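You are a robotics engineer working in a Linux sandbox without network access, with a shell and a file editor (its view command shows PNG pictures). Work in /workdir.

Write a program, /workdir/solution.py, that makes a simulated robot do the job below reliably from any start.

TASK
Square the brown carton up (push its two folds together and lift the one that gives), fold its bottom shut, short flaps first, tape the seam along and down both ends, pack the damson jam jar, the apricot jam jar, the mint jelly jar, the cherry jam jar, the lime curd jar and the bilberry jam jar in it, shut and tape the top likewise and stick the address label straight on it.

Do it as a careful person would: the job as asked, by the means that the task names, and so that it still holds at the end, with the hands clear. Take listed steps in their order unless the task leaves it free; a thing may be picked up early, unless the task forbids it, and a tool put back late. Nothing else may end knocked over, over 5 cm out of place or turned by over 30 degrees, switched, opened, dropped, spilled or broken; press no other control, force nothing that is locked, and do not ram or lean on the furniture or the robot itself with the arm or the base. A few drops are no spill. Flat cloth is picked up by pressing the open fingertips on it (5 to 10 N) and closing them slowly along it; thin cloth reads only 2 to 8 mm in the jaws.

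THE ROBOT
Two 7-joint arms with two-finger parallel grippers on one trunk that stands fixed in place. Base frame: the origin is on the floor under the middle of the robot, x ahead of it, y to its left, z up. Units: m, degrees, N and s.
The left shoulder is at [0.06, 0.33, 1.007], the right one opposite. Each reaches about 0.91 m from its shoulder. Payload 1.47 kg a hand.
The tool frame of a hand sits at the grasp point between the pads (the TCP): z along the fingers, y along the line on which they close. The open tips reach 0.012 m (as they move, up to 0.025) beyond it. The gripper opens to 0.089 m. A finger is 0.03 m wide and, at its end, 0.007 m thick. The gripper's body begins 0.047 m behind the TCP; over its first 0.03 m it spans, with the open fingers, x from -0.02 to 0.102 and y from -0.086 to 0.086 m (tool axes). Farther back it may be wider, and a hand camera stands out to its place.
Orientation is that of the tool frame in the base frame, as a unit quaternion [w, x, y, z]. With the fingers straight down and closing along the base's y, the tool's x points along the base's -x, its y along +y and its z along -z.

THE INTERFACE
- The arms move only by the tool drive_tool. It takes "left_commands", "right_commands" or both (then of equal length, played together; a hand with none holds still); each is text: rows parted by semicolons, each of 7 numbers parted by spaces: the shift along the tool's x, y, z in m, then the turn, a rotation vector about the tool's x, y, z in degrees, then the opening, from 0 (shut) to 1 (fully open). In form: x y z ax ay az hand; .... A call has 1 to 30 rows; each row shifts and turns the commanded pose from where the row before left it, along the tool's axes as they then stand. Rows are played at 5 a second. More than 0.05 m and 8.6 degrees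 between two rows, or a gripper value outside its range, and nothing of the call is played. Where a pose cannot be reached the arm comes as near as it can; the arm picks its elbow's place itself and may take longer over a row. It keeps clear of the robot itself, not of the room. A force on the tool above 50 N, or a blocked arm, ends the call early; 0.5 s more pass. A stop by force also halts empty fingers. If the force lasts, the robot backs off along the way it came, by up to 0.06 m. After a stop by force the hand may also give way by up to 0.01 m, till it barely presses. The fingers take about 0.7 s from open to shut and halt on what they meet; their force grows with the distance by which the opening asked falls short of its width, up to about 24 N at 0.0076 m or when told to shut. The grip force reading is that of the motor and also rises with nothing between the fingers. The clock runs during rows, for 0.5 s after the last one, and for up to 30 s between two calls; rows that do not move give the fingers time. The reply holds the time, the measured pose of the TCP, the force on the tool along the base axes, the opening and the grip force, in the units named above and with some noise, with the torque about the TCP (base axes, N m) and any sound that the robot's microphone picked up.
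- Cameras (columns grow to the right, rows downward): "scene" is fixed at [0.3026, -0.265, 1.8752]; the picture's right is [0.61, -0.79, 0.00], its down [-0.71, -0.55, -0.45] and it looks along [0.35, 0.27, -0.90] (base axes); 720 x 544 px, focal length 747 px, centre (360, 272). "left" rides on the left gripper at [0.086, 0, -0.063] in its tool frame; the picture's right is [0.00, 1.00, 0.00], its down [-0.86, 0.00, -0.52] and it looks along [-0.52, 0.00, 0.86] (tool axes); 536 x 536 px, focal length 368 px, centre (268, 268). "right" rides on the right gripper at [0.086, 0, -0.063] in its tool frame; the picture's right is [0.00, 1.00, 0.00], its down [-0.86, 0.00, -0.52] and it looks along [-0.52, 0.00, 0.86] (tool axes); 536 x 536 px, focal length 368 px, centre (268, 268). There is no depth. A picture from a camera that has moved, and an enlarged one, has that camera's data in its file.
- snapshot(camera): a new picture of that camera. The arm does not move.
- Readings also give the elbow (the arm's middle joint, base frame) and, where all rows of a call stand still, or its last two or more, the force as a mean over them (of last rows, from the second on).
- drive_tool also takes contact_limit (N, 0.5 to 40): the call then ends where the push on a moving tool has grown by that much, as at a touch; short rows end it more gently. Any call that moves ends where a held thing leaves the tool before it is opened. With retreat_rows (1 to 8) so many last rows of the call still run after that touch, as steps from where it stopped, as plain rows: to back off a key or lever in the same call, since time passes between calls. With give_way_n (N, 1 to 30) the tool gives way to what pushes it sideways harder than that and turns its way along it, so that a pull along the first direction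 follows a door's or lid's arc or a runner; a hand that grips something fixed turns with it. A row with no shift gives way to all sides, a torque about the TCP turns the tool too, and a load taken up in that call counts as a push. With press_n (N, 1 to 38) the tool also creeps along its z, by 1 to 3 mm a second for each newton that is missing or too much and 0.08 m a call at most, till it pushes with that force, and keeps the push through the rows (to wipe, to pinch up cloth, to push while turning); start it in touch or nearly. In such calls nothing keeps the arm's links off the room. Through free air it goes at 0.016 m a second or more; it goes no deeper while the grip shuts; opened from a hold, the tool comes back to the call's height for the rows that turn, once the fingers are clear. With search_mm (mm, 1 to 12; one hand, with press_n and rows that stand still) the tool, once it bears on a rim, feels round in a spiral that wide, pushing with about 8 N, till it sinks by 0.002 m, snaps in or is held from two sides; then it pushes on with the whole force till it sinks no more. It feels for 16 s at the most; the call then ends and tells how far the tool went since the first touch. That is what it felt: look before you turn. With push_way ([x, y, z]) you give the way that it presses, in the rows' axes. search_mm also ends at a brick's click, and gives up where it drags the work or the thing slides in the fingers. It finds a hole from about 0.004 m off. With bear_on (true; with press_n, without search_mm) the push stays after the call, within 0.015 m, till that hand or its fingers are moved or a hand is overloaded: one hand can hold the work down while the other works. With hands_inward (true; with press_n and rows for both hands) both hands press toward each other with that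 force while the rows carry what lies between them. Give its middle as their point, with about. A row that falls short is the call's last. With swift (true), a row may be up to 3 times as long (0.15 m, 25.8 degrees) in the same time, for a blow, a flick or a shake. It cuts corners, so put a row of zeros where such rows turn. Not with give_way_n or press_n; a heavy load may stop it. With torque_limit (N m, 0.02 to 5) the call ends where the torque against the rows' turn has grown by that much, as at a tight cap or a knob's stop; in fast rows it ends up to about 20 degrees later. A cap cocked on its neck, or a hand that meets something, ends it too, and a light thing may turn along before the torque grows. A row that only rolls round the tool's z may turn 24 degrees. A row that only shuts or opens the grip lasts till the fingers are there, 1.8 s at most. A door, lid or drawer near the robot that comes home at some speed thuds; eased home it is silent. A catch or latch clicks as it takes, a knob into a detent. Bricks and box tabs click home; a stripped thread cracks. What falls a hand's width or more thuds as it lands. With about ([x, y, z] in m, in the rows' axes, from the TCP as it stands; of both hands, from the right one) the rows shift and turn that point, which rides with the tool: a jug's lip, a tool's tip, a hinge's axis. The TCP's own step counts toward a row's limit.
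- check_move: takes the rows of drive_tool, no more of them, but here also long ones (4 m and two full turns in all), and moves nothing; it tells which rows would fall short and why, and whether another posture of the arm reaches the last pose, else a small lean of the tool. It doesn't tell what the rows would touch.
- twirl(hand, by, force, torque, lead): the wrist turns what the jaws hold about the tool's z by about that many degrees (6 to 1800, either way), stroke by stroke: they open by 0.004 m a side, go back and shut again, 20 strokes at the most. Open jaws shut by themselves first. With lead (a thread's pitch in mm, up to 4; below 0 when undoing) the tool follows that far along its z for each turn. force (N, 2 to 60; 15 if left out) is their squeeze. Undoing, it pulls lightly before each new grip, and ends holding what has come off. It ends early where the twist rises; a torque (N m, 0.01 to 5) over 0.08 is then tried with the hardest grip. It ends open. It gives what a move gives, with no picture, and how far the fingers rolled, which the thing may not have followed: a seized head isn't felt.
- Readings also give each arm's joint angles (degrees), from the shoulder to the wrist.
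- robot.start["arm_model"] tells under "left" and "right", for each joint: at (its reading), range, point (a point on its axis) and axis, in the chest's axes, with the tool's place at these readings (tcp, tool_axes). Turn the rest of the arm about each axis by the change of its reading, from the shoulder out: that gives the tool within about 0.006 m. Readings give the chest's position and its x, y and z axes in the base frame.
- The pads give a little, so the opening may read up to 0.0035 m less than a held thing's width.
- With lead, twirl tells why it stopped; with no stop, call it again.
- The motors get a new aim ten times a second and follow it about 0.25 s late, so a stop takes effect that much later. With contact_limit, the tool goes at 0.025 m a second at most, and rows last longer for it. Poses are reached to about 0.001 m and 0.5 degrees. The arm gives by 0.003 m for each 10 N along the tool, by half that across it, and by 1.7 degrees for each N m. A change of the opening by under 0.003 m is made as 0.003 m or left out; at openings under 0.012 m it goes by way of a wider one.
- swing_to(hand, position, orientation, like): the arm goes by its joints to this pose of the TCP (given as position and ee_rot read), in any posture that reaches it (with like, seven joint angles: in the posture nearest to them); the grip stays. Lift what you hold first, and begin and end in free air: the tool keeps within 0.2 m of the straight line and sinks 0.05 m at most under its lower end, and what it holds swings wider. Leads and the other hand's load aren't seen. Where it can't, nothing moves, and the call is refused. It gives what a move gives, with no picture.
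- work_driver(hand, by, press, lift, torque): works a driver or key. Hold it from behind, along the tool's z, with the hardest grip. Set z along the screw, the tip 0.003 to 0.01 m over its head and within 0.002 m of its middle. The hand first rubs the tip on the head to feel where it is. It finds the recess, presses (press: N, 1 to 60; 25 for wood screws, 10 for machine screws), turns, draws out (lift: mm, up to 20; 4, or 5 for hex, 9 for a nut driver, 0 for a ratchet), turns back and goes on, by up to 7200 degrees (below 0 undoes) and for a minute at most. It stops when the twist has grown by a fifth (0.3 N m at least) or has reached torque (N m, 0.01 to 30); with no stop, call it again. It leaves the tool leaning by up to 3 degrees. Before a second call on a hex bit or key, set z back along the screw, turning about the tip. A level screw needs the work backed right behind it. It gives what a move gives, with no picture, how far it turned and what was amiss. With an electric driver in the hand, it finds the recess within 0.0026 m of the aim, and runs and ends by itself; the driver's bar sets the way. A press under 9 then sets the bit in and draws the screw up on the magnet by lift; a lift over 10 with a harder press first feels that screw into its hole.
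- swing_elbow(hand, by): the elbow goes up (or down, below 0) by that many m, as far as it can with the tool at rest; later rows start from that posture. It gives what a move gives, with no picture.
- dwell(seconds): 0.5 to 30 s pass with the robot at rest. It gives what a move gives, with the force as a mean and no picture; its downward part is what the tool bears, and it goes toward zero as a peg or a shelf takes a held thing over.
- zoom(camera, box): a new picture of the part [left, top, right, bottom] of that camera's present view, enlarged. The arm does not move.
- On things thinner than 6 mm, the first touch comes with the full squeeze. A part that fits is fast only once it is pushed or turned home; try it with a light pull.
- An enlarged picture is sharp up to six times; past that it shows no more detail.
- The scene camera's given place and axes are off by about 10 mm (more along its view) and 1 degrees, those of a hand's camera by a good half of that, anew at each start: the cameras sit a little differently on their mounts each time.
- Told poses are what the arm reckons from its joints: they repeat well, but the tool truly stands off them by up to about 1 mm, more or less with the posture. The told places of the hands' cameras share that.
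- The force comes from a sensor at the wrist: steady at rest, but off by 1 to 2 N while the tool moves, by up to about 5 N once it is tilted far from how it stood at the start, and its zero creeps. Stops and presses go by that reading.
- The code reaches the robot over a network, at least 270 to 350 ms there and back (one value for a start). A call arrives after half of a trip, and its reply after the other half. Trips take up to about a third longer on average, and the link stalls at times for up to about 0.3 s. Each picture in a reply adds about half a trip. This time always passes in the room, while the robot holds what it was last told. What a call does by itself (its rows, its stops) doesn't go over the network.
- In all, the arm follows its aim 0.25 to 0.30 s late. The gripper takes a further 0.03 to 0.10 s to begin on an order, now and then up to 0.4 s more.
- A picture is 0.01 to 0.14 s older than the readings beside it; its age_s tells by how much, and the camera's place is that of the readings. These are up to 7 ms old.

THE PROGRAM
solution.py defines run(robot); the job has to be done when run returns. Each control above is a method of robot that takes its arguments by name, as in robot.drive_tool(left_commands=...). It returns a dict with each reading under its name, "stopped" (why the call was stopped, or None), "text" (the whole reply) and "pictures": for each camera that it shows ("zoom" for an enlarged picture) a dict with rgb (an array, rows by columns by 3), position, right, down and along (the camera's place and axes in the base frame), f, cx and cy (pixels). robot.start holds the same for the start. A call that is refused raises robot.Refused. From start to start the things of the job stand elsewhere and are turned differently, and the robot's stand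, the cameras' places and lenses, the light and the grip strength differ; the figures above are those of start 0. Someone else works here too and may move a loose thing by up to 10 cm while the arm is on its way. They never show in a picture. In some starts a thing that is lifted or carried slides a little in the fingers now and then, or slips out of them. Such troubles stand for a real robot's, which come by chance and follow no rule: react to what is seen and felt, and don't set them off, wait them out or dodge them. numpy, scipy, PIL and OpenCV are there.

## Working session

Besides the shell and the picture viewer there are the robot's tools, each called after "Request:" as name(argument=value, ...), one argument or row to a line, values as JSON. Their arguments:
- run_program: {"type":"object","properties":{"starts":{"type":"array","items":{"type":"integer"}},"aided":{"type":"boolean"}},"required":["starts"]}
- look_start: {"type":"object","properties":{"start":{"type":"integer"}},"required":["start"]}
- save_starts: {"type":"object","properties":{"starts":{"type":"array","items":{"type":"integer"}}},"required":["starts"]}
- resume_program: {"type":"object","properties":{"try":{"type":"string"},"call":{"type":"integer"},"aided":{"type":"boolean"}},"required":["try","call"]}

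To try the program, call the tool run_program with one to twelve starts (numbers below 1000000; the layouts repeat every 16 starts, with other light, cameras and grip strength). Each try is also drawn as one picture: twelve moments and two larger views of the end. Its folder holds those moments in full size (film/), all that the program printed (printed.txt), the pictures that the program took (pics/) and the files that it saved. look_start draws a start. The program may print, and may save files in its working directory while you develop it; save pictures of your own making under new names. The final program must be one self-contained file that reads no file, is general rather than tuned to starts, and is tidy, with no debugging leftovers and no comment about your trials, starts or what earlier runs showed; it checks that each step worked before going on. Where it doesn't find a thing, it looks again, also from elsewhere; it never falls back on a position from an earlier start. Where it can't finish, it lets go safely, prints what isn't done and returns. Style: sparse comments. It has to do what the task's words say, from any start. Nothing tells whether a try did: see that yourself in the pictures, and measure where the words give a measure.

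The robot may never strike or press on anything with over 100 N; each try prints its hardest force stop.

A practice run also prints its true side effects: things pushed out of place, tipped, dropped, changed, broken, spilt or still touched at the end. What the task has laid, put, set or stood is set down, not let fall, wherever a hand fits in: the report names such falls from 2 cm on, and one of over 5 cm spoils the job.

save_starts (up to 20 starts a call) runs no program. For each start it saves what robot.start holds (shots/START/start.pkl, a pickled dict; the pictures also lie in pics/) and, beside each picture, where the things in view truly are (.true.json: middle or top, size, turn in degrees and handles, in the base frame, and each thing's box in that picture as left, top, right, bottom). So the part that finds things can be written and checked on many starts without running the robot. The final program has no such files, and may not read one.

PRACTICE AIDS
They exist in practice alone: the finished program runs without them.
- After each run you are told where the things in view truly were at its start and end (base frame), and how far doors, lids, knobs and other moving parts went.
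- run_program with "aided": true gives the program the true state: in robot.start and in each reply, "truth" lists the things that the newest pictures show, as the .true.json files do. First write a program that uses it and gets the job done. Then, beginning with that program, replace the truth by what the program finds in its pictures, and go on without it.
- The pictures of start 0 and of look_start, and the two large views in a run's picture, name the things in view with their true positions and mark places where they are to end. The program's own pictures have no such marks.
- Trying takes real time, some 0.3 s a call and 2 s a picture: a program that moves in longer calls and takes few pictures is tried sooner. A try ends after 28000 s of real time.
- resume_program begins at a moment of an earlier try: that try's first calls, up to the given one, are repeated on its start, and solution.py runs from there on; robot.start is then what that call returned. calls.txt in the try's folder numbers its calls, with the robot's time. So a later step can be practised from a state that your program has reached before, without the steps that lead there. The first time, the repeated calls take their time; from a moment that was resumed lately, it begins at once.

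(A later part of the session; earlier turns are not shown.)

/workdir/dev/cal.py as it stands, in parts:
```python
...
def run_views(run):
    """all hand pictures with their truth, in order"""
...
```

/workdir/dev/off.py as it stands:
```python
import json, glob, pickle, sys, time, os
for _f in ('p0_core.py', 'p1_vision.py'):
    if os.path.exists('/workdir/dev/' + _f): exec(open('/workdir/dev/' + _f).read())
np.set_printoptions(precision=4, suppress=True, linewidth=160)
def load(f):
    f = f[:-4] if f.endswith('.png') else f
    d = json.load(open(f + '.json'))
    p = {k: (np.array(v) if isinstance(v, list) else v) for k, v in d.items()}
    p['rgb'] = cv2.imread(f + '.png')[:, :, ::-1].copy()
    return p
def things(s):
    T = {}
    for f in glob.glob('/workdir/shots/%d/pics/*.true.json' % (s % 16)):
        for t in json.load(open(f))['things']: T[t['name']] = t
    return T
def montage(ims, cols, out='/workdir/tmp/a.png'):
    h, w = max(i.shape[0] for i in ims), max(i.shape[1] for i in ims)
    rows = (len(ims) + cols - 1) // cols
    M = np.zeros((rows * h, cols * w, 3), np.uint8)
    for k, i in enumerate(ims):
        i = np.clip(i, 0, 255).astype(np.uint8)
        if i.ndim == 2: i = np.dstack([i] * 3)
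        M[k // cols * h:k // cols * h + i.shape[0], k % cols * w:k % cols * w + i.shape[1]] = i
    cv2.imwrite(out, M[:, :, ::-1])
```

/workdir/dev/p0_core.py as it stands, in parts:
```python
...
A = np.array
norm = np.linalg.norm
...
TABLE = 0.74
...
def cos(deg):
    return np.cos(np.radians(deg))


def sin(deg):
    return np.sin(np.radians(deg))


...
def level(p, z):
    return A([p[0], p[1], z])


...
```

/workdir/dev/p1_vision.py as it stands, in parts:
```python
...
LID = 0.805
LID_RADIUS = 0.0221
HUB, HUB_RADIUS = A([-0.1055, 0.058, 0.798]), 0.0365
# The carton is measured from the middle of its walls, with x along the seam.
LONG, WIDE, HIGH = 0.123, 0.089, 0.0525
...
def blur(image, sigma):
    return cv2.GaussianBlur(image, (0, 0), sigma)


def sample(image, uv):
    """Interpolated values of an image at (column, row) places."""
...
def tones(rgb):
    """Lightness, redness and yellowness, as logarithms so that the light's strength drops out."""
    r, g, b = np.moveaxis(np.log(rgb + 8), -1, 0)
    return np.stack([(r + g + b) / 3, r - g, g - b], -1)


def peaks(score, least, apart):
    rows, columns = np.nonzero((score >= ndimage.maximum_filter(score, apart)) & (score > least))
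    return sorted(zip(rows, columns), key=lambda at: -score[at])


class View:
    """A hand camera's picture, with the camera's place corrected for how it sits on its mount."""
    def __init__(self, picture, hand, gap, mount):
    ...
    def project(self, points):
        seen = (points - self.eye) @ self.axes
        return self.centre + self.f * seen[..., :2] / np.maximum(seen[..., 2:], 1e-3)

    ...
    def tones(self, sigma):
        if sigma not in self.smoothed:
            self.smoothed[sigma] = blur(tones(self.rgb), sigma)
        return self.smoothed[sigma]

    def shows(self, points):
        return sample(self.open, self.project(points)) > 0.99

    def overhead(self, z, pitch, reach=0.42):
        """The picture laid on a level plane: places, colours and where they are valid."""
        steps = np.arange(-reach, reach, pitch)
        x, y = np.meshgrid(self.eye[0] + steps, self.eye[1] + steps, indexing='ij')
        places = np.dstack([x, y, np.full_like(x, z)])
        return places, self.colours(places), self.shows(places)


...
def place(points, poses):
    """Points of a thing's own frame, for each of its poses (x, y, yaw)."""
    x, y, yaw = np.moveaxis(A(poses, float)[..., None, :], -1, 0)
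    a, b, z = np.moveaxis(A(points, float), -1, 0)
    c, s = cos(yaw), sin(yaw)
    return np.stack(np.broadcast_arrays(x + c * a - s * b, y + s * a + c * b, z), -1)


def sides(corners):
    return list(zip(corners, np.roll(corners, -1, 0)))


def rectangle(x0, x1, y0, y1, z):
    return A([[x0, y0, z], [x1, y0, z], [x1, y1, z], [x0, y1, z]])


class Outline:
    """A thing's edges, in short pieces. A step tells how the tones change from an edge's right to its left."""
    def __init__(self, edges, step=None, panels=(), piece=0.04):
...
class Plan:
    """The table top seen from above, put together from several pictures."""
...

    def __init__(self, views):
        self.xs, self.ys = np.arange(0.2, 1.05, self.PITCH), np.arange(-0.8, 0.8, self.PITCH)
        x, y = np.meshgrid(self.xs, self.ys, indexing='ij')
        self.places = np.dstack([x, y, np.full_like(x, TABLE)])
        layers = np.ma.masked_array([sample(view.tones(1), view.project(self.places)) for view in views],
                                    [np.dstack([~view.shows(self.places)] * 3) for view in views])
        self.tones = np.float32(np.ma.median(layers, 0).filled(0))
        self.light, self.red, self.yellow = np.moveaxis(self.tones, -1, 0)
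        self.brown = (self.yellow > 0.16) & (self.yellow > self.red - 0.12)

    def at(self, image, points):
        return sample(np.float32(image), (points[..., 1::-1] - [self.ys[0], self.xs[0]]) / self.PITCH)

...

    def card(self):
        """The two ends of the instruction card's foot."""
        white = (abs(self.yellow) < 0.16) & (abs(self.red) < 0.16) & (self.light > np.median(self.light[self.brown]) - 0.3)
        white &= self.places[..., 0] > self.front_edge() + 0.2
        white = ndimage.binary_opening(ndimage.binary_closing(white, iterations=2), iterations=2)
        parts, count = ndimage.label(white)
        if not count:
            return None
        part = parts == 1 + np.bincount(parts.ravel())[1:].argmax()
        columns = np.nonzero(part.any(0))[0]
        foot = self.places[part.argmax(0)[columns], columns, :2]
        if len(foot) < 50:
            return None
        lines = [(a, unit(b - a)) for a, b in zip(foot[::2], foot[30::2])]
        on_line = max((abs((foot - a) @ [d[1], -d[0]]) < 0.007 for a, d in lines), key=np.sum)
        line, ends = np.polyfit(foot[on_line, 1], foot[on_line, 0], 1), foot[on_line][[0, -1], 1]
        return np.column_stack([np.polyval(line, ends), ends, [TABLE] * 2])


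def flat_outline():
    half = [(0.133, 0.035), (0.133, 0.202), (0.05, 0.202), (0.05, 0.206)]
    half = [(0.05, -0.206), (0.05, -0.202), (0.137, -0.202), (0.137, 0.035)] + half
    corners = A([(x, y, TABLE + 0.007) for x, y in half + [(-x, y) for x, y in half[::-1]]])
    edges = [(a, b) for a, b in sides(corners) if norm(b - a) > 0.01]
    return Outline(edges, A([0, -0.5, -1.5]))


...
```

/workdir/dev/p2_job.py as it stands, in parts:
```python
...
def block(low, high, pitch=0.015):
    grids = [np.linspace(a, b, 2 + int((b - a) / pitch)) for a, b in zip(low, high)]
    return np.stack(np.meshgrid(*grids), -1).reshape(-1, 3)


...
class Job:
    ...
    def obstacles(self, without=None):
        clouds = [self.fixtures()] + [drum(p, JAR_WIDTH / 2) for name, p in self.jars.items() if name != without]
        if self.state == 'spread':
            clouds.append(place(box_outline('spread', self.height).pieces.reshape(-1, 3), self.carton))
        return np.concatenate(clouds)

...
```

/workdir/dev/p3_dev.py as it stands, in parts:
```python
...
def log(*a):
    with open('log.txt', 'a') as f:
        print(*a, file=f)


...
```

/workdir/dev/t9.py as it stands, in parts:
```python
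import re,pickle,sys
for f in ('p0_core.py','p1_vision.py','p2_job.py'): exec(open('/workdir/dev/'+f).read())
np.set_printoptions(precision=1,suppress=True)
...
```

Request:
run_program(
  starts=[0,2,5,7],
  aided=true,
)

```text
start 0: the program ran to its end; ended at 205 s after 100 calls; force stops 0; side effects: gift jar on the floor; gift jar was dropped, not set down; picture: runs/053_start0/film.png
truly, at the start (base frame, m): damson jam jar middle [0.541, 0.4, 0.772], turned -57.0 degrees; brown carton inside top [0.614, 0.098, 0.828], turned -103.0 degrees; apricot jam jar middle [0.628, 0.28, 0.772], turned 77.0 degrees; mint jelly jar middle [0.796, 0.273, 0.772], turned -26.0 degrees; cherry jam jar middle [0.567, -0.23, 0.772], turned -108.0 degrees; lime curd jar middle [0.673, -0.253, 0.772], turned -77.0 degrees; bilberry jam jar middle [0.878, -0.228, 0.772], turned 134.0 degrees; address label middle [0.658, 0.421, 0.816], turned -83.0 degrees; brown carton left bottom flap middle [0.578, 0.142, 0.749], turned to 0.0 degrees (shut 90.0, open 0.0); brown carton front bottom flap middle [0.566, 0.108, 0.742], turned to 0.0 degrees (shut 90.0, open 0.0); brown carton left wall middle [0.666, 0.122, 0.749], turned to 2.0 degrees (shut 90.0, open 0.0)
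truly, at the end (base frame, m): brown carton middle [0.658, 0.088, 0.742], turned -103.0 degrees; damson jam jar middle [0.588, 0.621, 0.765], turned 13.0 degrees; brown carton inside top [0.614, 0.098, 0.828], turned -103.0 degrees; apricot jam jar middle [0.656, 0.276, 0.765], turned 135.0 degrees; mint jelly jar middle [0.796, 0.273, 0.772], turned -26.0 degrees; lime curd jar middle [0.615, -0.508, 0.765], turned -162.0 degrees; bilberry jam jar middle [0.878, -0.228, 0.772], turned 134.0 degrees; address label middle [0.658, 0.421, 0.816], turned -83.0 degrees; label feeder middle [0.684, 0.424, 0.777], turned -83.0 degrees; brown carton left bottom flap middle [0.578, 0.142, 0.749], turned to 0.0 degrees (shut 90.0, open 0.0)
truly, parts that move: brown carton left bottom flap turns from 90 (shut) to 0 (open) degrees: 0 at the start, 0 to 0 on the way, 0 at the end; brown carton front bottom flap turns from 90 (shut) to 0 (open) degrees: 0 at the start, 0 to 0 on the way, 0 at the end; brown carton left wall turns from 90 (shut) to 0 (open) degrees: 2 at the start, 2 to 2 on the way, 2 at the end; brown carton back bottom flap turns from 90 (shut) to 0 (open) degrees: 0 at the start, 0 to 0 on the way, 0 at the end; brown carton right bottom flap turns from 90 (shut) to 0 (open) degrees: -0 at the start, -0 to -0 on the way, -0 at the end; brown carton back wall turns from 90 (shut) to 0 (open) degrees: 178 at the start, 178 to 178 on the way, 178 at the end; brown carton right top flap turns from 90 (shut) to 0 (open) degrees: -0 at the start, -0 to -0 on the way, -0 at the end; brown carton back top flap turns from 90 (shut) to 0 (open) degrees: 0 at the start, 0 to 0 on the way, 0 at the end
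100 ['dams', 'apri', 'lime']

start 2: the program ran to its end; ended at 170 s after 87 calls; force stops 0; side effects: none; picture: runs/053_start2/film.png
truly, at the start (base frame, m): brown carton middle [0.58, -0.019, 0.742], turned -83.0 degrees; damson jam jar middle [0.491, 0.198, 0.772], turned -54.0 degrees; brown carton inside top [0.536, -0.025, 0.828], turned -83.0 degrees; apricot jam jar middle [0.718, 0.158, 0.772], turned 100.0 degrees; mint jelly jar middle [0.503, 0.285, 0.772], turned 71.0 degrees; cherry jam jar middle [0.586, -0.365, 0.772], turned -97.0 degrees; lime curd jar middle [0.785, -0.027, 0.772], turned -151.0 degrees; bilberry jam jar middle [0.778, -0.318, 0.772], turned -6.0 degrees; address label middle [0.683, 0.281, 0.816], turned -61.0 degrees; brown carton back bottom flap middle [0.507, -0.199, 0.752], turned to 0.0 degrees (shut 90.0, open 0.0); brown carton front bottom flap middle [0.487, -0.03, 0.742], turned to 0.0 degrees (shut 90.0, open 0.0); brown carton left bottom flap middle [0.487, 0.005, 0.749], turned to 0.0 degrees (shut 90.0, open 0.0); brown carton back wall middle [0.6, -0.188, 0.752], turned to 178.0 degrees (shut 90.0, open 0.0); brown carton left wall middle [0.576, 0.016, 0.749], turned to 2.0 degrees (shut 90.0, open 0.0)
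truly, at the end (base frame, m): damson jam jar middle [0.507, 0.457, 0.765], turned -97.0 degrees; brown carton inside top [0.536, -0.025, 0.828], turned -83.0 degrees; apricot jam jar middle [0.718, 0.158, 0.772], turned 100.0 degrees; mint jelly jar middle [0.666, 0.46, 0.765], turned 162.0 degrees; cherry jam jar middle [0.499, -0.606, 0.765], turned -28.0 degrees; lime curd jar middle [0.785, -0.027, 0.772], turned -151.0 degrees; bilberry jam jar middle [0.778, -0.318, 0.772], turned -6.0 degrees; address label middle [0.683, 0.281, 0.816], turned -61.0 degrees; brown carton back bottom flap middle [0.507, -0.199, 0.752], turned to 0.0 degrees (shut 90.0, open 0.0); brown carton back wall middle [0.6, -0.188, 0.752], turned to 178.0 degrees (shut 90.0, open 0.0); red tape gun middle [0.629, -0.485, 0.769], turned 0.0 degrees; label feeder middle [0.706, 0.294, 0.777], turned -61.0 degrees
truly, parts that move: brown carton back bottom flap turns from 90 (shut) to 0 (open) degrees: 0 at the start, 0 to 0 on the way, 0 at the end; brown carton front bottom flap turns from 90 (shut) to 0 (open) degrees: 0 at the start, 0 to 0 on the way, 0 at the end; brown carton left bottom flap turns from 90 (shut) to 0 (open) degrees: 0 at the start, 0 to 0 on the way, 0 at the end; brown carton back wall turns from 90 (shut) to 0 (open) degrees: 178 at the start, 178 to 178 on the way, 178 at the end; brown carton left wall turns from 90 (shut) to 0 (open) degrees: 2 at the start, 2 to 2 on the way, 2 at the end; brown carton back top flap turns from 90 (shut) to 0 (open) degrees: 0 at the start, 0 to 0 on the way, 0 at the end; brown carton right bottom flap turns from 90 (shut) to 0 (open) degrees: -0 at the start, -0 to -0 on the way, -0 at the end; brown carton right wall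 turns from 90 (shut) to 0 (open) degrees: 2 at the start, 2 to 2 on the way, 2 at the end
87 ['dams', 'mint', 'cher']

start 5: the program ran to its end; ended at 242 s after 117 calls; force stops 0; side effects: none; picture: runs/053_start5/film.png
truly, at the start (base frame, m): brown carton middle [0.506, 0.088, 0.742], turned -79.0 degrees; damson jam jar middle [0.745, 0.082, 0.772], turned -52.0 degrees; brown carton inside top [0.462, 0.08, 0.828], turned -79.0 degrees; apricot jam jar middle [0.703, 0.254, 0.772], turned 119.0 degrees; mint jelly jar middle [0.461, 0.293, 0.772], turned 168.0 degrees; cherry jam jar middle [0.446, -0.267, 0.772], turned 158.0 degrees; lime curd jar middle [0.558, -0.25, 0.772], turned -44.0 degrees; bilberry jam jar middle [0.693, -0.238, 0.772], turned -55.0 degrees; address label middle [0.506, 0.41, 0.816], turned -89.0 degrees; label feeder middle [0.532, 0.41, 0.777], turned -89.0 degrees; brown carton left wall middle [0.5, 0.123, 0.749], turned to 2.0 degrees (shut 90.0, open 0.0); brown carton left bottom flap middle [0.411, 0.106, 0.749], turned to 0.0 degrees (shut 90.0, open 0.0); brown carton back bottom flap middle [0.445, -0.096, 0.752], turned to 0.0 degrees (shut 90.0, open 0.0); brown carton left top flap middle [0.588, 0.139, 0.749], turned to 0.0 degrees (shut 90.0, open 0.0); brown carton front bottom flap middle [0.414, 0.071, 0.742], turned to 0.0 degrees (shut 90.0, open 0.0); brown carton back wall middle [0.537, -0.079, 0.752], turned to 178.0 degrees (shut 90.0, open 0.0)
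truly, at the end (base frame, m): brown carton middle [0.506, 0.088, 0.742], turned -79.0 degrees; damson jam jar middle [0.745, 0.082, 0.772], turned -52.0 degrees; brown carton inside top [0.462, 0.08, 0.828], turned -79.0 degrees; mint jelly jar middle [0.668, 0.272, 0.765], turned -47.0 degrees; cherry jam jar middle [0.563, -0.559, 0.765], turned 17.0 degrees; bilberry jam jar middle [0.458, -0.286, 0.765], turned -33.0 degrees; address label middle [0.506, 0.41, 0.816], turned -89.0 degrees; label feeder middle [0.532, 0.41, 0.777], turned -89.0 degrees; red tape gun middle [0.578, -0.385, 0.769], turned 0.0 degrees; brown carton right bottom flap middle [0.455, -0.13, 0.745], turned to -0.0 degrees (shut 90.0, open 0.0); brown carton left wall middle [0.5, 0.123, 0.749], turned to 2.0 degrees (shut 90.0, open 0.0); brown carton left bottom flap middle [0.411, 0.106, 0.749], turned to 0.0 degrees (shut 90.0, open 0.0); brown carton back bottom flap middle [0.445, -0.096, 0.752], turned to 0.0 degrees (shut 90.0, open 0.0)
truly, parts that move: brown carton left wall turns from 90 (shut) to 0 (open) degrees: 2 at the start, 2 to 2 on the way, 2 at the end; brown carton left bottom flap turns from 90 (shut) to 0 (open) degrees: 0 at the start, 0 to 0 on the way, 0 at the end; brown carton back bottom flap turns from 90 (shut) to 0 (open) degrees: 0 at the start, 0 to 0 on the way, 0 at the end; brown carton left top flap turns from 90 (shut) to 0 (open) degrees: 0 at the start, 0 to 0 on the way, 0 at the end; brown carton front bottom flap turns from 90 (shut) to 0 (open) degrees: 0 at the start, 0 to 0 on the way, 0 at the end; brown carton back wall turns from 90 (shut) to 0 (open) degrees: 178 at the start, 178 to 178 on the way, 178 at the end; brown carton back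 top flap turns from 90 (shut) to 0 (open) degrees: 0 at the start, 0 to 0 on the way, 0 at the end; brown carton front top flap turns from 90 (shut) to 0 (open) degrees: 0 at the start, 0 to 0 on the way, 0 at the end
117 ['apri', 'mint', 'cher', 'bilb']

start 7: the program ran to its end; ended at 179 s after 89 calls; force stops 0; side effects: none; picture: runs/053_start7/film.png
truly, at the start (base frame, m): damson jam jar middle [0.458, 0.333, 0.772], turned 129.0 degrees; brown carton inside top [0.56, 0.085, 0.828], turned -90.0 degrees; apricot jam jar middle [0.779, 0.159, 0.772], turned -10.0 degrees; mint jelly jar middle [0.763, 0.256, 0.772], turned -133.0 degrees; cherry jam jar middle [0.784, -0.215, 0.772], turned -85.0 degrees; lime curd jar middle [0.489, -0.253, 0.772], turned 7.0 degrees; bilberry jam jar middle [0.695, -0.262, 0.772], turned -99.0 degrees; address label middle [0.63, 0.385, 0.816], turned -90.0 degrees; brown carton left bottom flap middle [0.515, 0.12, 0.749], turned to 0.0 degrees (shut 90.0, open 0.0); brown carton back bottom flap middle [0.511, -0.085, 0.752], turned to 0.0 degrees (shut 90.0, open 0.0); brown carton front bottom flap middle [0.511, 0.085, 0.742], turned to 0.0 degrees (shut 90.0, open 0.0); brown carton left wall middle [0.605, 0.12, 0.749], turned to 2.0 degrees (shut 90.0, open 0.0); brown carton back wall middle [0.605, -0.085, 0.752], turned to 178.0 degrees (shut 90.0, open 0.0); label feeder middle [0.656, 0.385, 0.777], turned -90.0 degrees; brown carton left top flap middle [0.695, 0.12, 0.749], turned to 0.0 degrees (shut 90.0, open 0.0)
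truly, at the end (base frame, m): damson jam jar middle [0.498, 0.594, 0.765], turned -155.0 degrees; brown carton inside top [0.56, 0.085, 0.828], turned -90.0 degrees; apricot jam jar middle [0.779, 0.159, 0.772], turned -10.0 degrees; mint jelly jar middle [0.763, 0.256, 0.772], turned -133.0 degrees; cherry jam jar middle [0.784, -0.215, 0.772], turned -85.0 degrees; lime curd jar middle [0.535, -0.65, 0.765], turned -58.0 degrees; bilberry jam jar middle [0.525, -0.271, 0.765], turned -177.0 degrees; address label middle [0.63, 0.385, 0.816], turned -90.0 degrees; label feeder middle [0.656, 0.385, 0.777], turned -90.0 degrees; red tape gun middle [0.629, -0.385, 0.769], turned 0.0 degrees; brown carton left bottom flap middle [0.515, 0.12, 0.749], turned to 0.0 degrees (shut 90.0, open 0.0); brown carton right bottom flap middle [0.515, -0.12, 0.745], turned to -0.0 degrees (shut 90.0, open 0.0)
truly, parts that move: brown carton left bottom flap turns from 90 (shut) to 0 (open) degrees: 0 at the start, 0 to 0 on the way, 0 at the end; brown carton back bottom flap turns from 90 (shut) to 0 (open) degrees: 0 at the start, 0 to 0 on the way, 0 at the end; brown carton front bottom flap turns from 90 (shut) to 0 (open) degrees: 0 at the start, 0 to 0 on the way, 0 at the end; brown carton left wall turns from 90 (shut) to 0 (open) degrees: 2 at the start, 2 to 2 on the way, 2 at the end; brown carton back wall turns from 90 (shut) to 0 (open) degrees: 178 at the start, 178 to 178 on the way, 178 at the end; brown carton left top flap turns from 90 (shut) to 0 (open) degrees: 0 at the start, 0 to 0 on the way, 0 at the end; brown carton back top flap turns from 90 (shut) to 0 (open) degrees: 0 at the start, 0 to 0 on the way, 0 at the end; brown carton front top flap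 turns from 90 (shut) to 0 (open) degrees: 0 at the start, 0 to 0 on the way, 0 at the end
89 ['dams', 'lime', 'bilb']
```

```bash
cd /workdir/dev
cat > ly.py <<'EOF'
__name__ = 'x'
exec(open('/workdir/dev/cal.py').read())
exec(open('/workdir/dev/p2_job.py').read())
def case(run):
    run = '/workdir/runs/' + run
    st = pickle.load(open(run + '/state_01.pkl', 'rb'))['job']
    vs = run_views(run)
    T = {}
    for l in open(run + '/log.txt'):
        if l.startswith('JAR'):
            t = eval(l[4:]); T[t['name'][:-4]] = t
    k = max(i for i, v in enumerate(vs) if 'look_round' in v[2])
    mk = lambda v: View(load(v[0]), v[3], 0.0888, st['mounts'][v[3]])
    return st, T, [mk(v) for v in vs[k - 7:k + 1]], [mk(v) for v in vs[k + 1:]], vs
RUNS = ['053_start%d' % k for k in (0, 2, 5, 7)]
EOF
python3 - <<'EOF'
exec(open('/workdir/dev/ly.py').read())
ims = []
for run in RUNS:
    st, T, wide, close, vs = case(run)
    L = [t for t in T.values() if t.get('tilt', 0) > 45 and t['centre'][2] > 0.74]
    print(run, [(t['name'], t['centre'], t['yaw'], t['tilt']) for t in L], len(close))
    for t, v in zip(L, close[::2]):
        u = v.project(A(t['centre'])).astype(int)
        ims.append(cv2.resize(v.rgb[max(0,u[1] - 90):u[1] + 90, max(0,u[0] - 90):u[0] + 90], (300, 300)))
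montage(ims, 5)
EOF
```

```text
053_start0 [('damson jam jar', [0.588, 0.621, 0.765], 13.0, 90), ('apricot jam jar', [0.656, 0.276, 0.765], 135.0, 90), ('lime curd jar', [0.615, -0.508, 0.765], -162.0, 90)] 6
053_start2 [('damson jam jar', [0.507, 0.457, 0.765], -97.0, 90), ('mint jelly jar', [0.666, 0.46, 0.765], 162.0, 90), ('cherry jam jar', [0.499, -0.606, 0.765], -28.0, 90)] 6
053_start5 [('apricot jam jar', [0.528, 0.636, 0.765], -177.0, 90), ('mint jelly jar', [0.668, 0.272, 0.765], -47.0, 90), ('cherry jam jar', [0.563, -0.559, 0.765], 17.0, 90), ('bilberry jam jar', [0.458, -0.286, 0.765], -33.0, 90)] 8
053_start7 [('damson jam jar', [0.498, 0.594, 0.765], -155.0, 90), ('lime curd jar', [0.535, -0.65, 0.765], -58.0, 90), ('bilberry jam jar', [0.525, -0.271, 0.765], -177.0, 90)] 6
```

View /workdir/tmp/a.png

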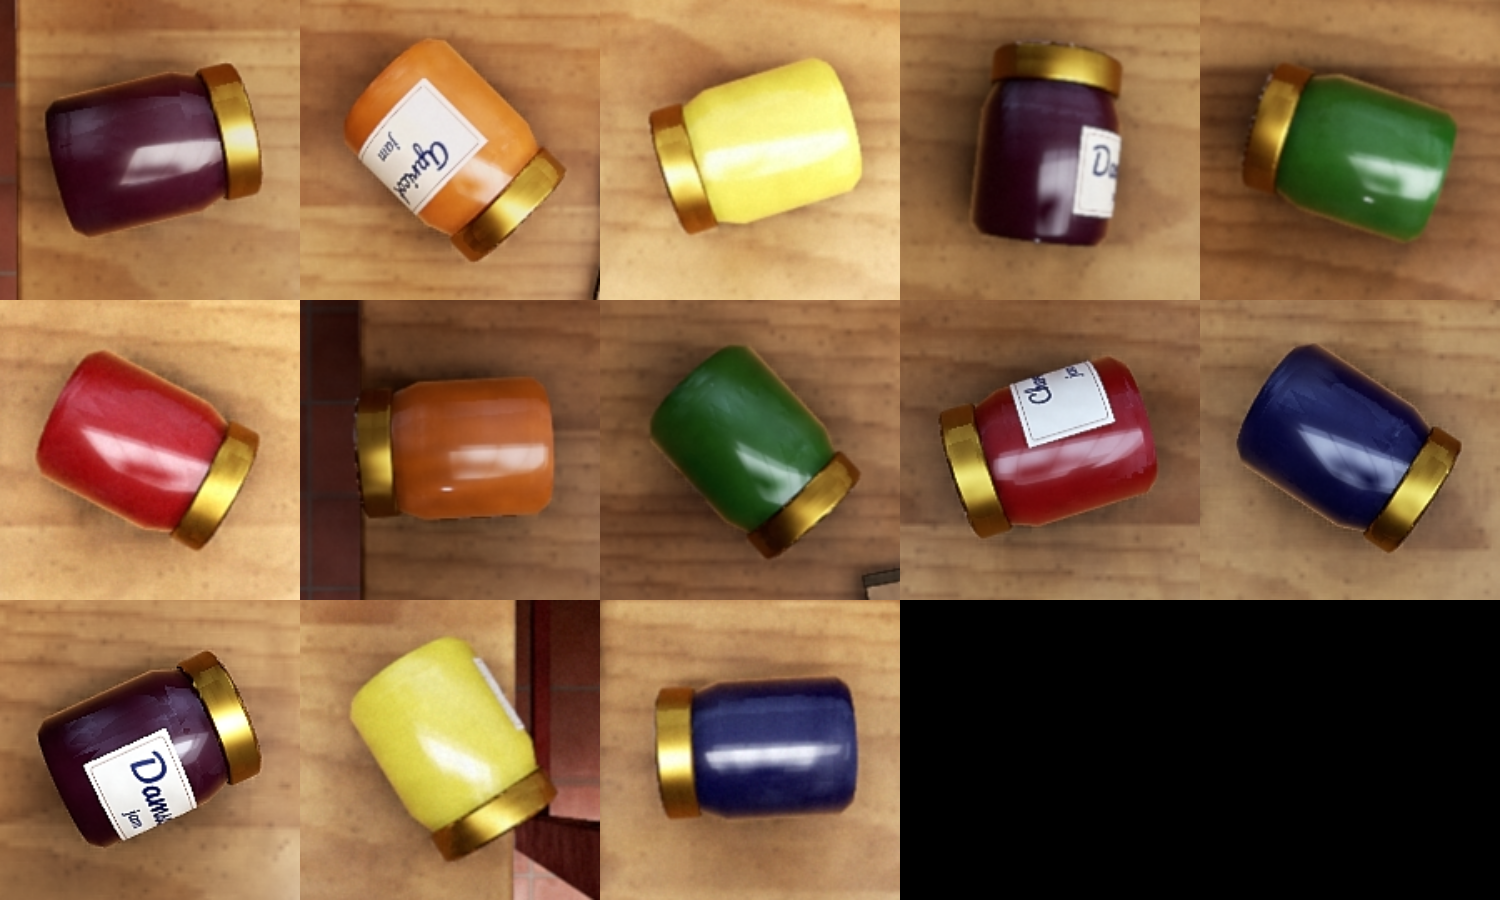

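```bash
cd /workdir/dev; python3 - <<'EOF'
exec(open('/workdir/dev/ly.py').read())
ims = []
for run in RUNS:
    st, T, wide, close, vs = case(run)
    L = [t for t in T.values() if t.get('tilt', 0) > 45 and t['centre'][2] > 0.74]
    plan = Plan(wide)
    table = np.median(plan.tones[plan.brown], 0)
    P = plan.places + 0.035 * Z
    layers = np.ma.masked_array([sample(v.tones(1), v.project(P)) for v in wide], [np.dstack([~v.shows(P)] * 3) for v in wide])
    med = np.float32(np.ma.median(layers, 0).filled(0))
    print(run, 'table', table, 'floor', plan.at(plan.tones, A([[0.27, 0.3, 0], [0.55, 0.75, 0], [0.55, -0.75, 0]])).round(2).tolist())
    for t in L:
        pts = A(t['centre']) + block([-0.015, -0.015, 0], [0.015, 0.015, 0], 0.004)
        print('   ', t['name'], np.median(plan.at(med, pts), 0), sum(v.shows(A([t['centre']]))[0] for v in wide))
    s = norm((med - table)[..., 1:], axis=-1)
    rgb = np.exp(np.stack([med[..., 0] + (2 * med[..., 1] + med[..., 2]) / 3, med[..., 0] + (-med[..., 1] + med[..., 2]) / 3, med[..., 0] + (-med[..., 1] - 2 * med[..., 2]) / 3], -1)) - 8
    ims += [cv2.resize(i[::-1, ::-1], None, fx=1.8, fy=1.8) for i in (rgb, s * 400)]
montage(ims, 2)
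EOF
```

```text
053_start0 table [5.2566 0.1919 0.3841] floor [[4.789999961853027, 0.27000001072883606, 0.10999999940395355], [4.460000038146973, 0.550000011920929, 0.27000001072883606], [5.449999809265137, 0.019999999552965164, 0.3100000023841858]]
    damson jam jar [ 4.1046  0.8057 -0.3666] 3
    apricot jam jar [5.4082 0.0615 0.0989] 4
    lime curd jar [5.4733 0.0002 0.2896] 4
053_start2 table [4.9594 0.2615 0.4267] floor [[4.480000019073486, 0.27000001072883606, 0.05999999865889549], [3.9700000286102295, 0.6700000166893005, 0.27000001072883606], [5.239999771118164, 0.1599999964237213, 0.3100000023841858]]
    damson jam jar [ 4.0717  0.5691 -0.3245] 4
    mint jelly jar [ 4.2063 -0.5717  0.7961] 4
    cherry jam jar [ 4.6515  0.9523 -0.0461] 3
053_start5 table [4.7694 0.2938 0.3833] floor [[4.460000038146973, 0.23999999463558197, -0.009999999776482582], [3.890000104904175, 0.7799999713897705, 0.2800000011920929], [4.900000095367432, 0.2199999988079071, 0.33000001311302185]]
    apricot jam jar [4.5808 0.6273 0.7929] 2
    mint jelly jar [ 4.3248 -0.5376  0.5819] 4
    cherry jam jar [ 4.9739  0.3862 -0.113 ] 4
    bilberry jam jar [ 4.0987 -0.0676 -0.6795] 4
053_start7 table [4.8853 0.2878 0.4168] floor [[4.949999809265137, 0.20000000298023224, 0.019999999552965164], [4.199999809265137, 0.6700000166893005, 0.25999999046325684], [5.150000095367432, 0.20999999344348907, 0.3499999940395355]]
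    damson jam jar [ 4.3948  0.4036 -0.2131] 4
    lime curd jar [5.3605 0.0281 0.4849] 1
    bilberry jam jar [ 4.2481 -0.004  -0.5903] 4
```

View /workdir/tmp/a.png

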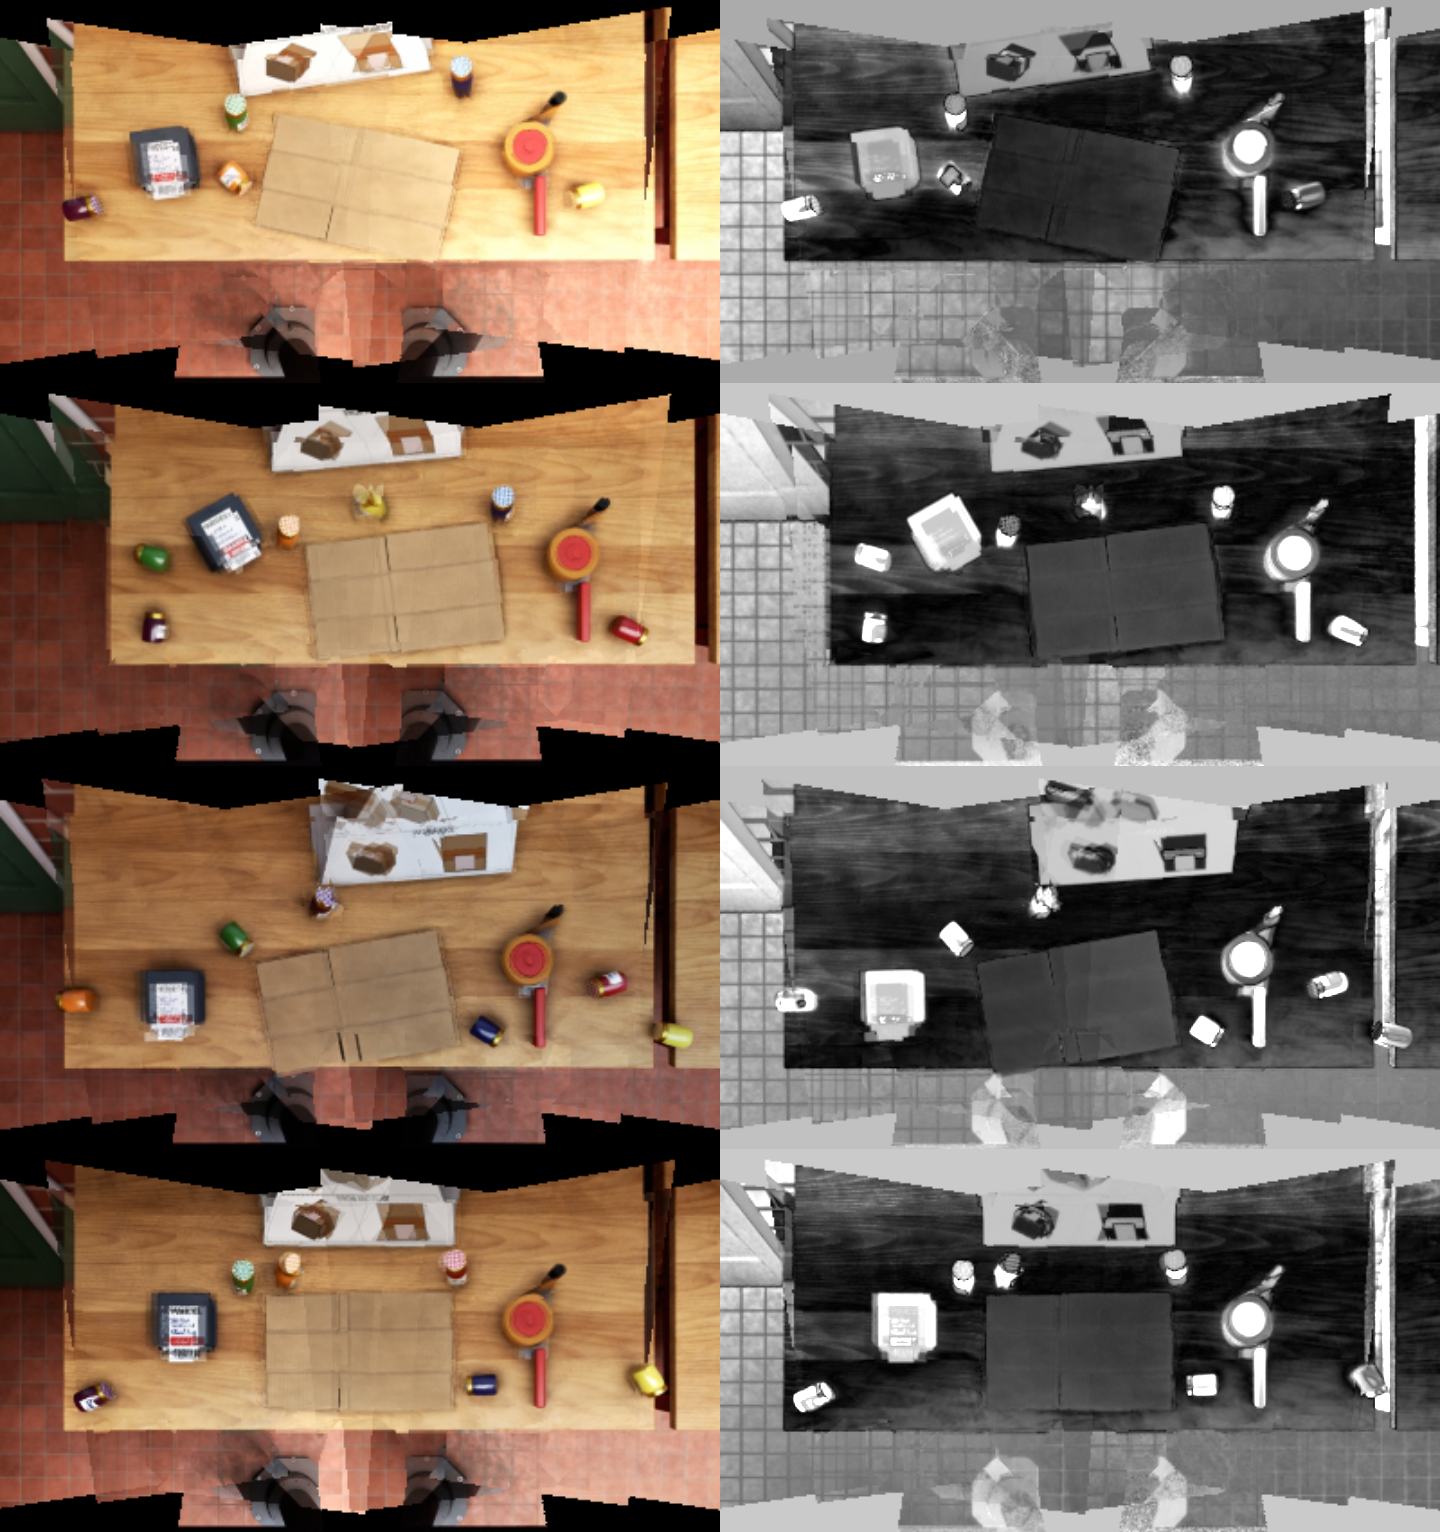

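```bash
cd /workdir/dev; python3 - <<'EOF'
s = open('p1_vision.py').read()
s = s.replace('''    def __init__(self, views):
        self.xs, self.ys''', '''    def __init__(self, views, z=TABLE):
        self.xs, self.ys''').replace("np.full_like(x, TABLE)])\n        layers", "np.full_like(x, z)])\n        layers")
s = s.replace('''    def card(self):''', '''    def blots(self):
        """Places where something of a jar's size differs in colour from its surroundings, the clearest first."""
        chroma = np.uint8(np.clip(128 + 100 * self.tones * [0, 1, 1], 0, 255))
        odd = np.minimum(norm(np.float32(chroma) - cv2.medianBlur(chroma, 33), axis=-1), 50)
        return [self.places[at] for at in peaks(blur(odd, 3.5), 15, 13)]

    def card(self):''')
s = s.replace('''def flat_outline():''', '''def find_fallen(view, near):
    """Pose of a jar that lies on its side right under the camera, with its x toward the lid, and how well it shows."""
    point = lambda x, radius, angle: A([x, radius * sin(angle), FALLEN + radius * cos(angle)])
    edges = [(point(-0.03, 0.025, s * 84), point(0.016, 0.025, s * 84)) for s in (-1, 1)]
    for x in (-0.0325, 0.022, 0.0325):
        edges += [(point(x, 0.023, angle), point(x, 0.023, angle + 35)) for angle in range(-70, 70, 35)]
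    outline = Outline(edges, piece=0.012)
    return max((outline.fit([view], [*near[:2], yaw], 0.02, 45) for yaw in range(-180, 180, 90)), key=lambda f: f[1])


def flat_outline():''')
s = s.replace("LID_RADIUS = 0.0221\n", "LID_RADIUS = 0.0221\nFALLEN = 0.765\n")
open('p1_vision.py', 'w').write(s)
EOF
cat > ly2.py <<'EOF'
exec(open('/workdir/dev/ly.py').read())
ims = []
for run in RUNS:
    st, T, wide, close, vs = case(run)
    L = [t for t in T.values() if t.get('tilt', 0) > 45 and t['centre'][2] > 0.74]
    job = Job.__new__(Job); job.__dict__.update(st)
    job.jars = {n: level(t['centre'], LID) for n, t in T.items() if t.get('tilt', 0) < 45}
    B = A(Plan(wide, 0.775).blots())
    room = KDTree(job.obstacles()[:, :2]).query(B[:, :2])[0]
    on = KDTree(job.spots[:, :2]).query(B[:, :2])[0]
    print(run, len(B))
    for b, r, o in zip(B, room, on):
        d = min(norm((b - t['centre'])[:2]) for t in L)
        if r > 0.015 and o < 0.06: print('   ', b[:2], 'room %.3f on %.3f' % (r, o), 'JAR %.3f' % d if d < 0.04 else '')
    for t, v in zip(np.repeat(L, 2), close):
        t0 = time.time()
        pose, fit = find_fallen(v, A(t['centre']) + [0.008, -0.008, 0])
        _, flip = find_fallen(v, A(t['centre']) + [0.07, 0.04, 0])
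        print('  ', t['name'][:6], (1000 * (pose[:2] - t['centre'][:2])).round(0), 'yaw %.0f true %.0f fit %.2f none %.2f' % (pose[2], t['yaw'], fit, flip), '%.1fs' % (time.time() - t0))
        im = v.rgb.copy()
        for a, b in [([0, 0, .79], [0.045, 0, .79])] + sides(rectangle(-.0325, .0325, -.025, .025, .767)):
            cv2.line(im, *[tuple(int(c) for c in u) for u in v.project(place([a, b], pose))], (0, 255, 255), 1)
        u = v.project(A(t['centre'])).astype(int)
        ims.append(cv2.resize(im[max(0,u[1] - 90):u[1] + 90, max(0,u[0] - 90):u[0] + 90], (200, 200)))
montage(ims, 7)
EOF
python3 ly2.py
```

```text
053_start0 37
    [0.584 0.628] room 0.154 on 0.008 JAR 0.008
    [ 0.748 -0.676] room 0.230 on 0.006 
    [ 0.536 -0.68 ] room 0.270 on 0.006 
    [ 0.588 -0.684] room 0.274 on 0.006 
    [0.656 0.284] room 0.076 on 0.005 JAR 0.008
    [0.748 0.672] room 0.181 on 0.050 
    [ 0.62 -0.5 ] room 0.089 on 0.004 JAR 0.009
    [0.492 0.64 ] room 0.195 on 0.023 
   damson [ 0. -1.] yaw -76 true 13 fit 0.82 none 0.47 0.2s
   damson [ 0. -0.] yaw -76 true 13 fit 0.84 none 0.52 0.2s
   aprico [ 0. -1.] yaw -133 true 135 fit 0.76 none 0.41 0.2s
   aprico [ 0. -0.] yaw -138 true 135 fit 0.77 none 0.43 0.2s
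   lime c [ 1. -2.] yaw 108 true -162 fit 0.76 none 0.40 0.2s
   lime c [ 1. -2.] yaw 107 true -162 fit 0.76 none 0.44 0.2s
053_start2 48
    [0.66  0.456] room 0.103 on 0.006 JAR 0.007
    [ 0.544 -0.768] room 0.258 on 0.046 
    [0.504 0.456] room 0.180 on 0.006 JAR 0.003
    [ 0.504 -0.588] room 0.078 on 0.003 JAR 0.019
    [ 0.724 -0.768] room 0.226 on 0.046 
    [ 0.644 -0.768] room 0.235 on 0.046 
    [0.776 0.572] room 0.202 on 0.050 
    [ 0.404 -0.164] room 0.332 on 0.055 
    [0.444 0.532] room 0.276 on 0.018 
    [ 0.444 -0.548] room 0.049 on 0.016 
    [ 0.42  -0.052] room 0.340 on 0.039 
    [0.404 0.184] room 0.233 on 0.055 
   damson [ 0. -0.] yaw -7 true -97 fit 0.77 none 0.38 0.2s
   damson [-0. -1.] yaw -7 true -97 fit 0.80 none 0.38 0.2s
   mint j [-0. -0.] yaw 71 true 162 fit 0.80 none 0.35 0.2s
   mint j [-0. -0.] yaw 71 true 162 fit 0.82 none 0.38 0.2s
   cherry [0. 2.] yaw -118 true -28 fit 0.81 none 0.43 0.2s
   cherry [0. 2.] yaw -117 true -28 fit 0.83 none 0.40 0.2s
053_start5 47
    [0.668 0.276] room 0.107 on 0.002 JAR 0.004
    [ 0.464 -0.28 ] room 0.108 on 0.007 JAR 0.008
    [ 0.692 -0.676] room 0.230 on 0.003 
    [ 0.568 -0.564] room 0.141 on 0.006 JAR 0.007
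    [ 0.768 -0.676] room 0.232 on 0.004 
    [ 0.476 -0.688] room 0.278 on 0.006 
    [ 0.604 -0.68 ] room 0.241 on 0.005 
    [0.52  0.648] room 0.179 on 0.026 JAR 0.014
    [0.74  0.672] room 0.251 on 0.050 
    [0.528 0.604] room 0.134 on 0.006 JAR 0.032
    [0.352 0.22 ] room 0.161 on 0.059 
    [ 0.364 -0.092] room 0.302 on 0.047 
    [0.392 0.64 ] room 0.181 on 0.026 
    [0.38  0.432] room 0.069 on 0.031 
    [0.36  0.088] room 0.275 on 0.051 
   aprico [ 1. -2.] yaw 89 true -177 fit 0.77 none 0.59 0.2s
   aprico [-0. -2.] yaw 95 true -177 fit 0.80 none 0.55 0.2s
   mint j [ 0. -0.] yaw -138 true -47 fit 0.80 none 0.37 0.2s
   mint j [ 0. -0.] yaw -137 true -47 fit 0.84 none 0.37 0.2s
   cherry [1. 1.] yaw 108 true 17 fit 0.83 none 0.34 0.2s
   cherry [1. 1.] yaw 109 true 17 fit 0.85 none 0.39 0.2s
   bilber [1. 1.] yaw -123 true -33 fit 0.79 none 0.43 0.2s
   bilber [1. 1.] yaw -123 true -33 fit 0.84 none 0.43 0.2s
053_start7 46
    [0.496 0.6  ] room 0.172 on 0.003 JAR 0.006
    [ 0.524 -0.276] room 0.114 on 0.006 JAR 0.005
    [ 0.496 -0.68 ] room 0.268 on 0.002 
    [ 0.668 -0.676] room 0.234 on 0.004 
    [ 0.764 -0.676] room 0.230 on 0.002 
    [ 0.816 -0.676] room 0.233 on 0.016 
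    [ 0.536 -0.632] room 0.220 on 0.005 JAR 0.018
    [ 0.568 -0.684] room 0.270 on 0.006 
    [0.752 0.672] room 0.229 on 0.050 
    [ 0.4   -0.152] room 0.249 on 0.059 
    [ 0.412 -0.048] room 0.347 on 0.047 
   damson [0. 1.] yaw -64 true -155 fit 0.82 none 0.41 0.2s
   damson [-0.  1.] yaw -66 true -155 fit 0.84 none 0.42 0.2s
   lime c [ 1. -1.] yaw -147 true -58 fit 0.80 none 0.31 0.2s
   lime c [ 1. -1.] yaw -147 true -58 fit 0.80 none 0.38 0.2s
   bilber [ 1. -2.] yaw 93 true -177 fit 0.75 none 0.39 0.2s
   bilber [ 1. -1.] yaw 93 true -177 fit 0.80 none 0.42 0.2s
```

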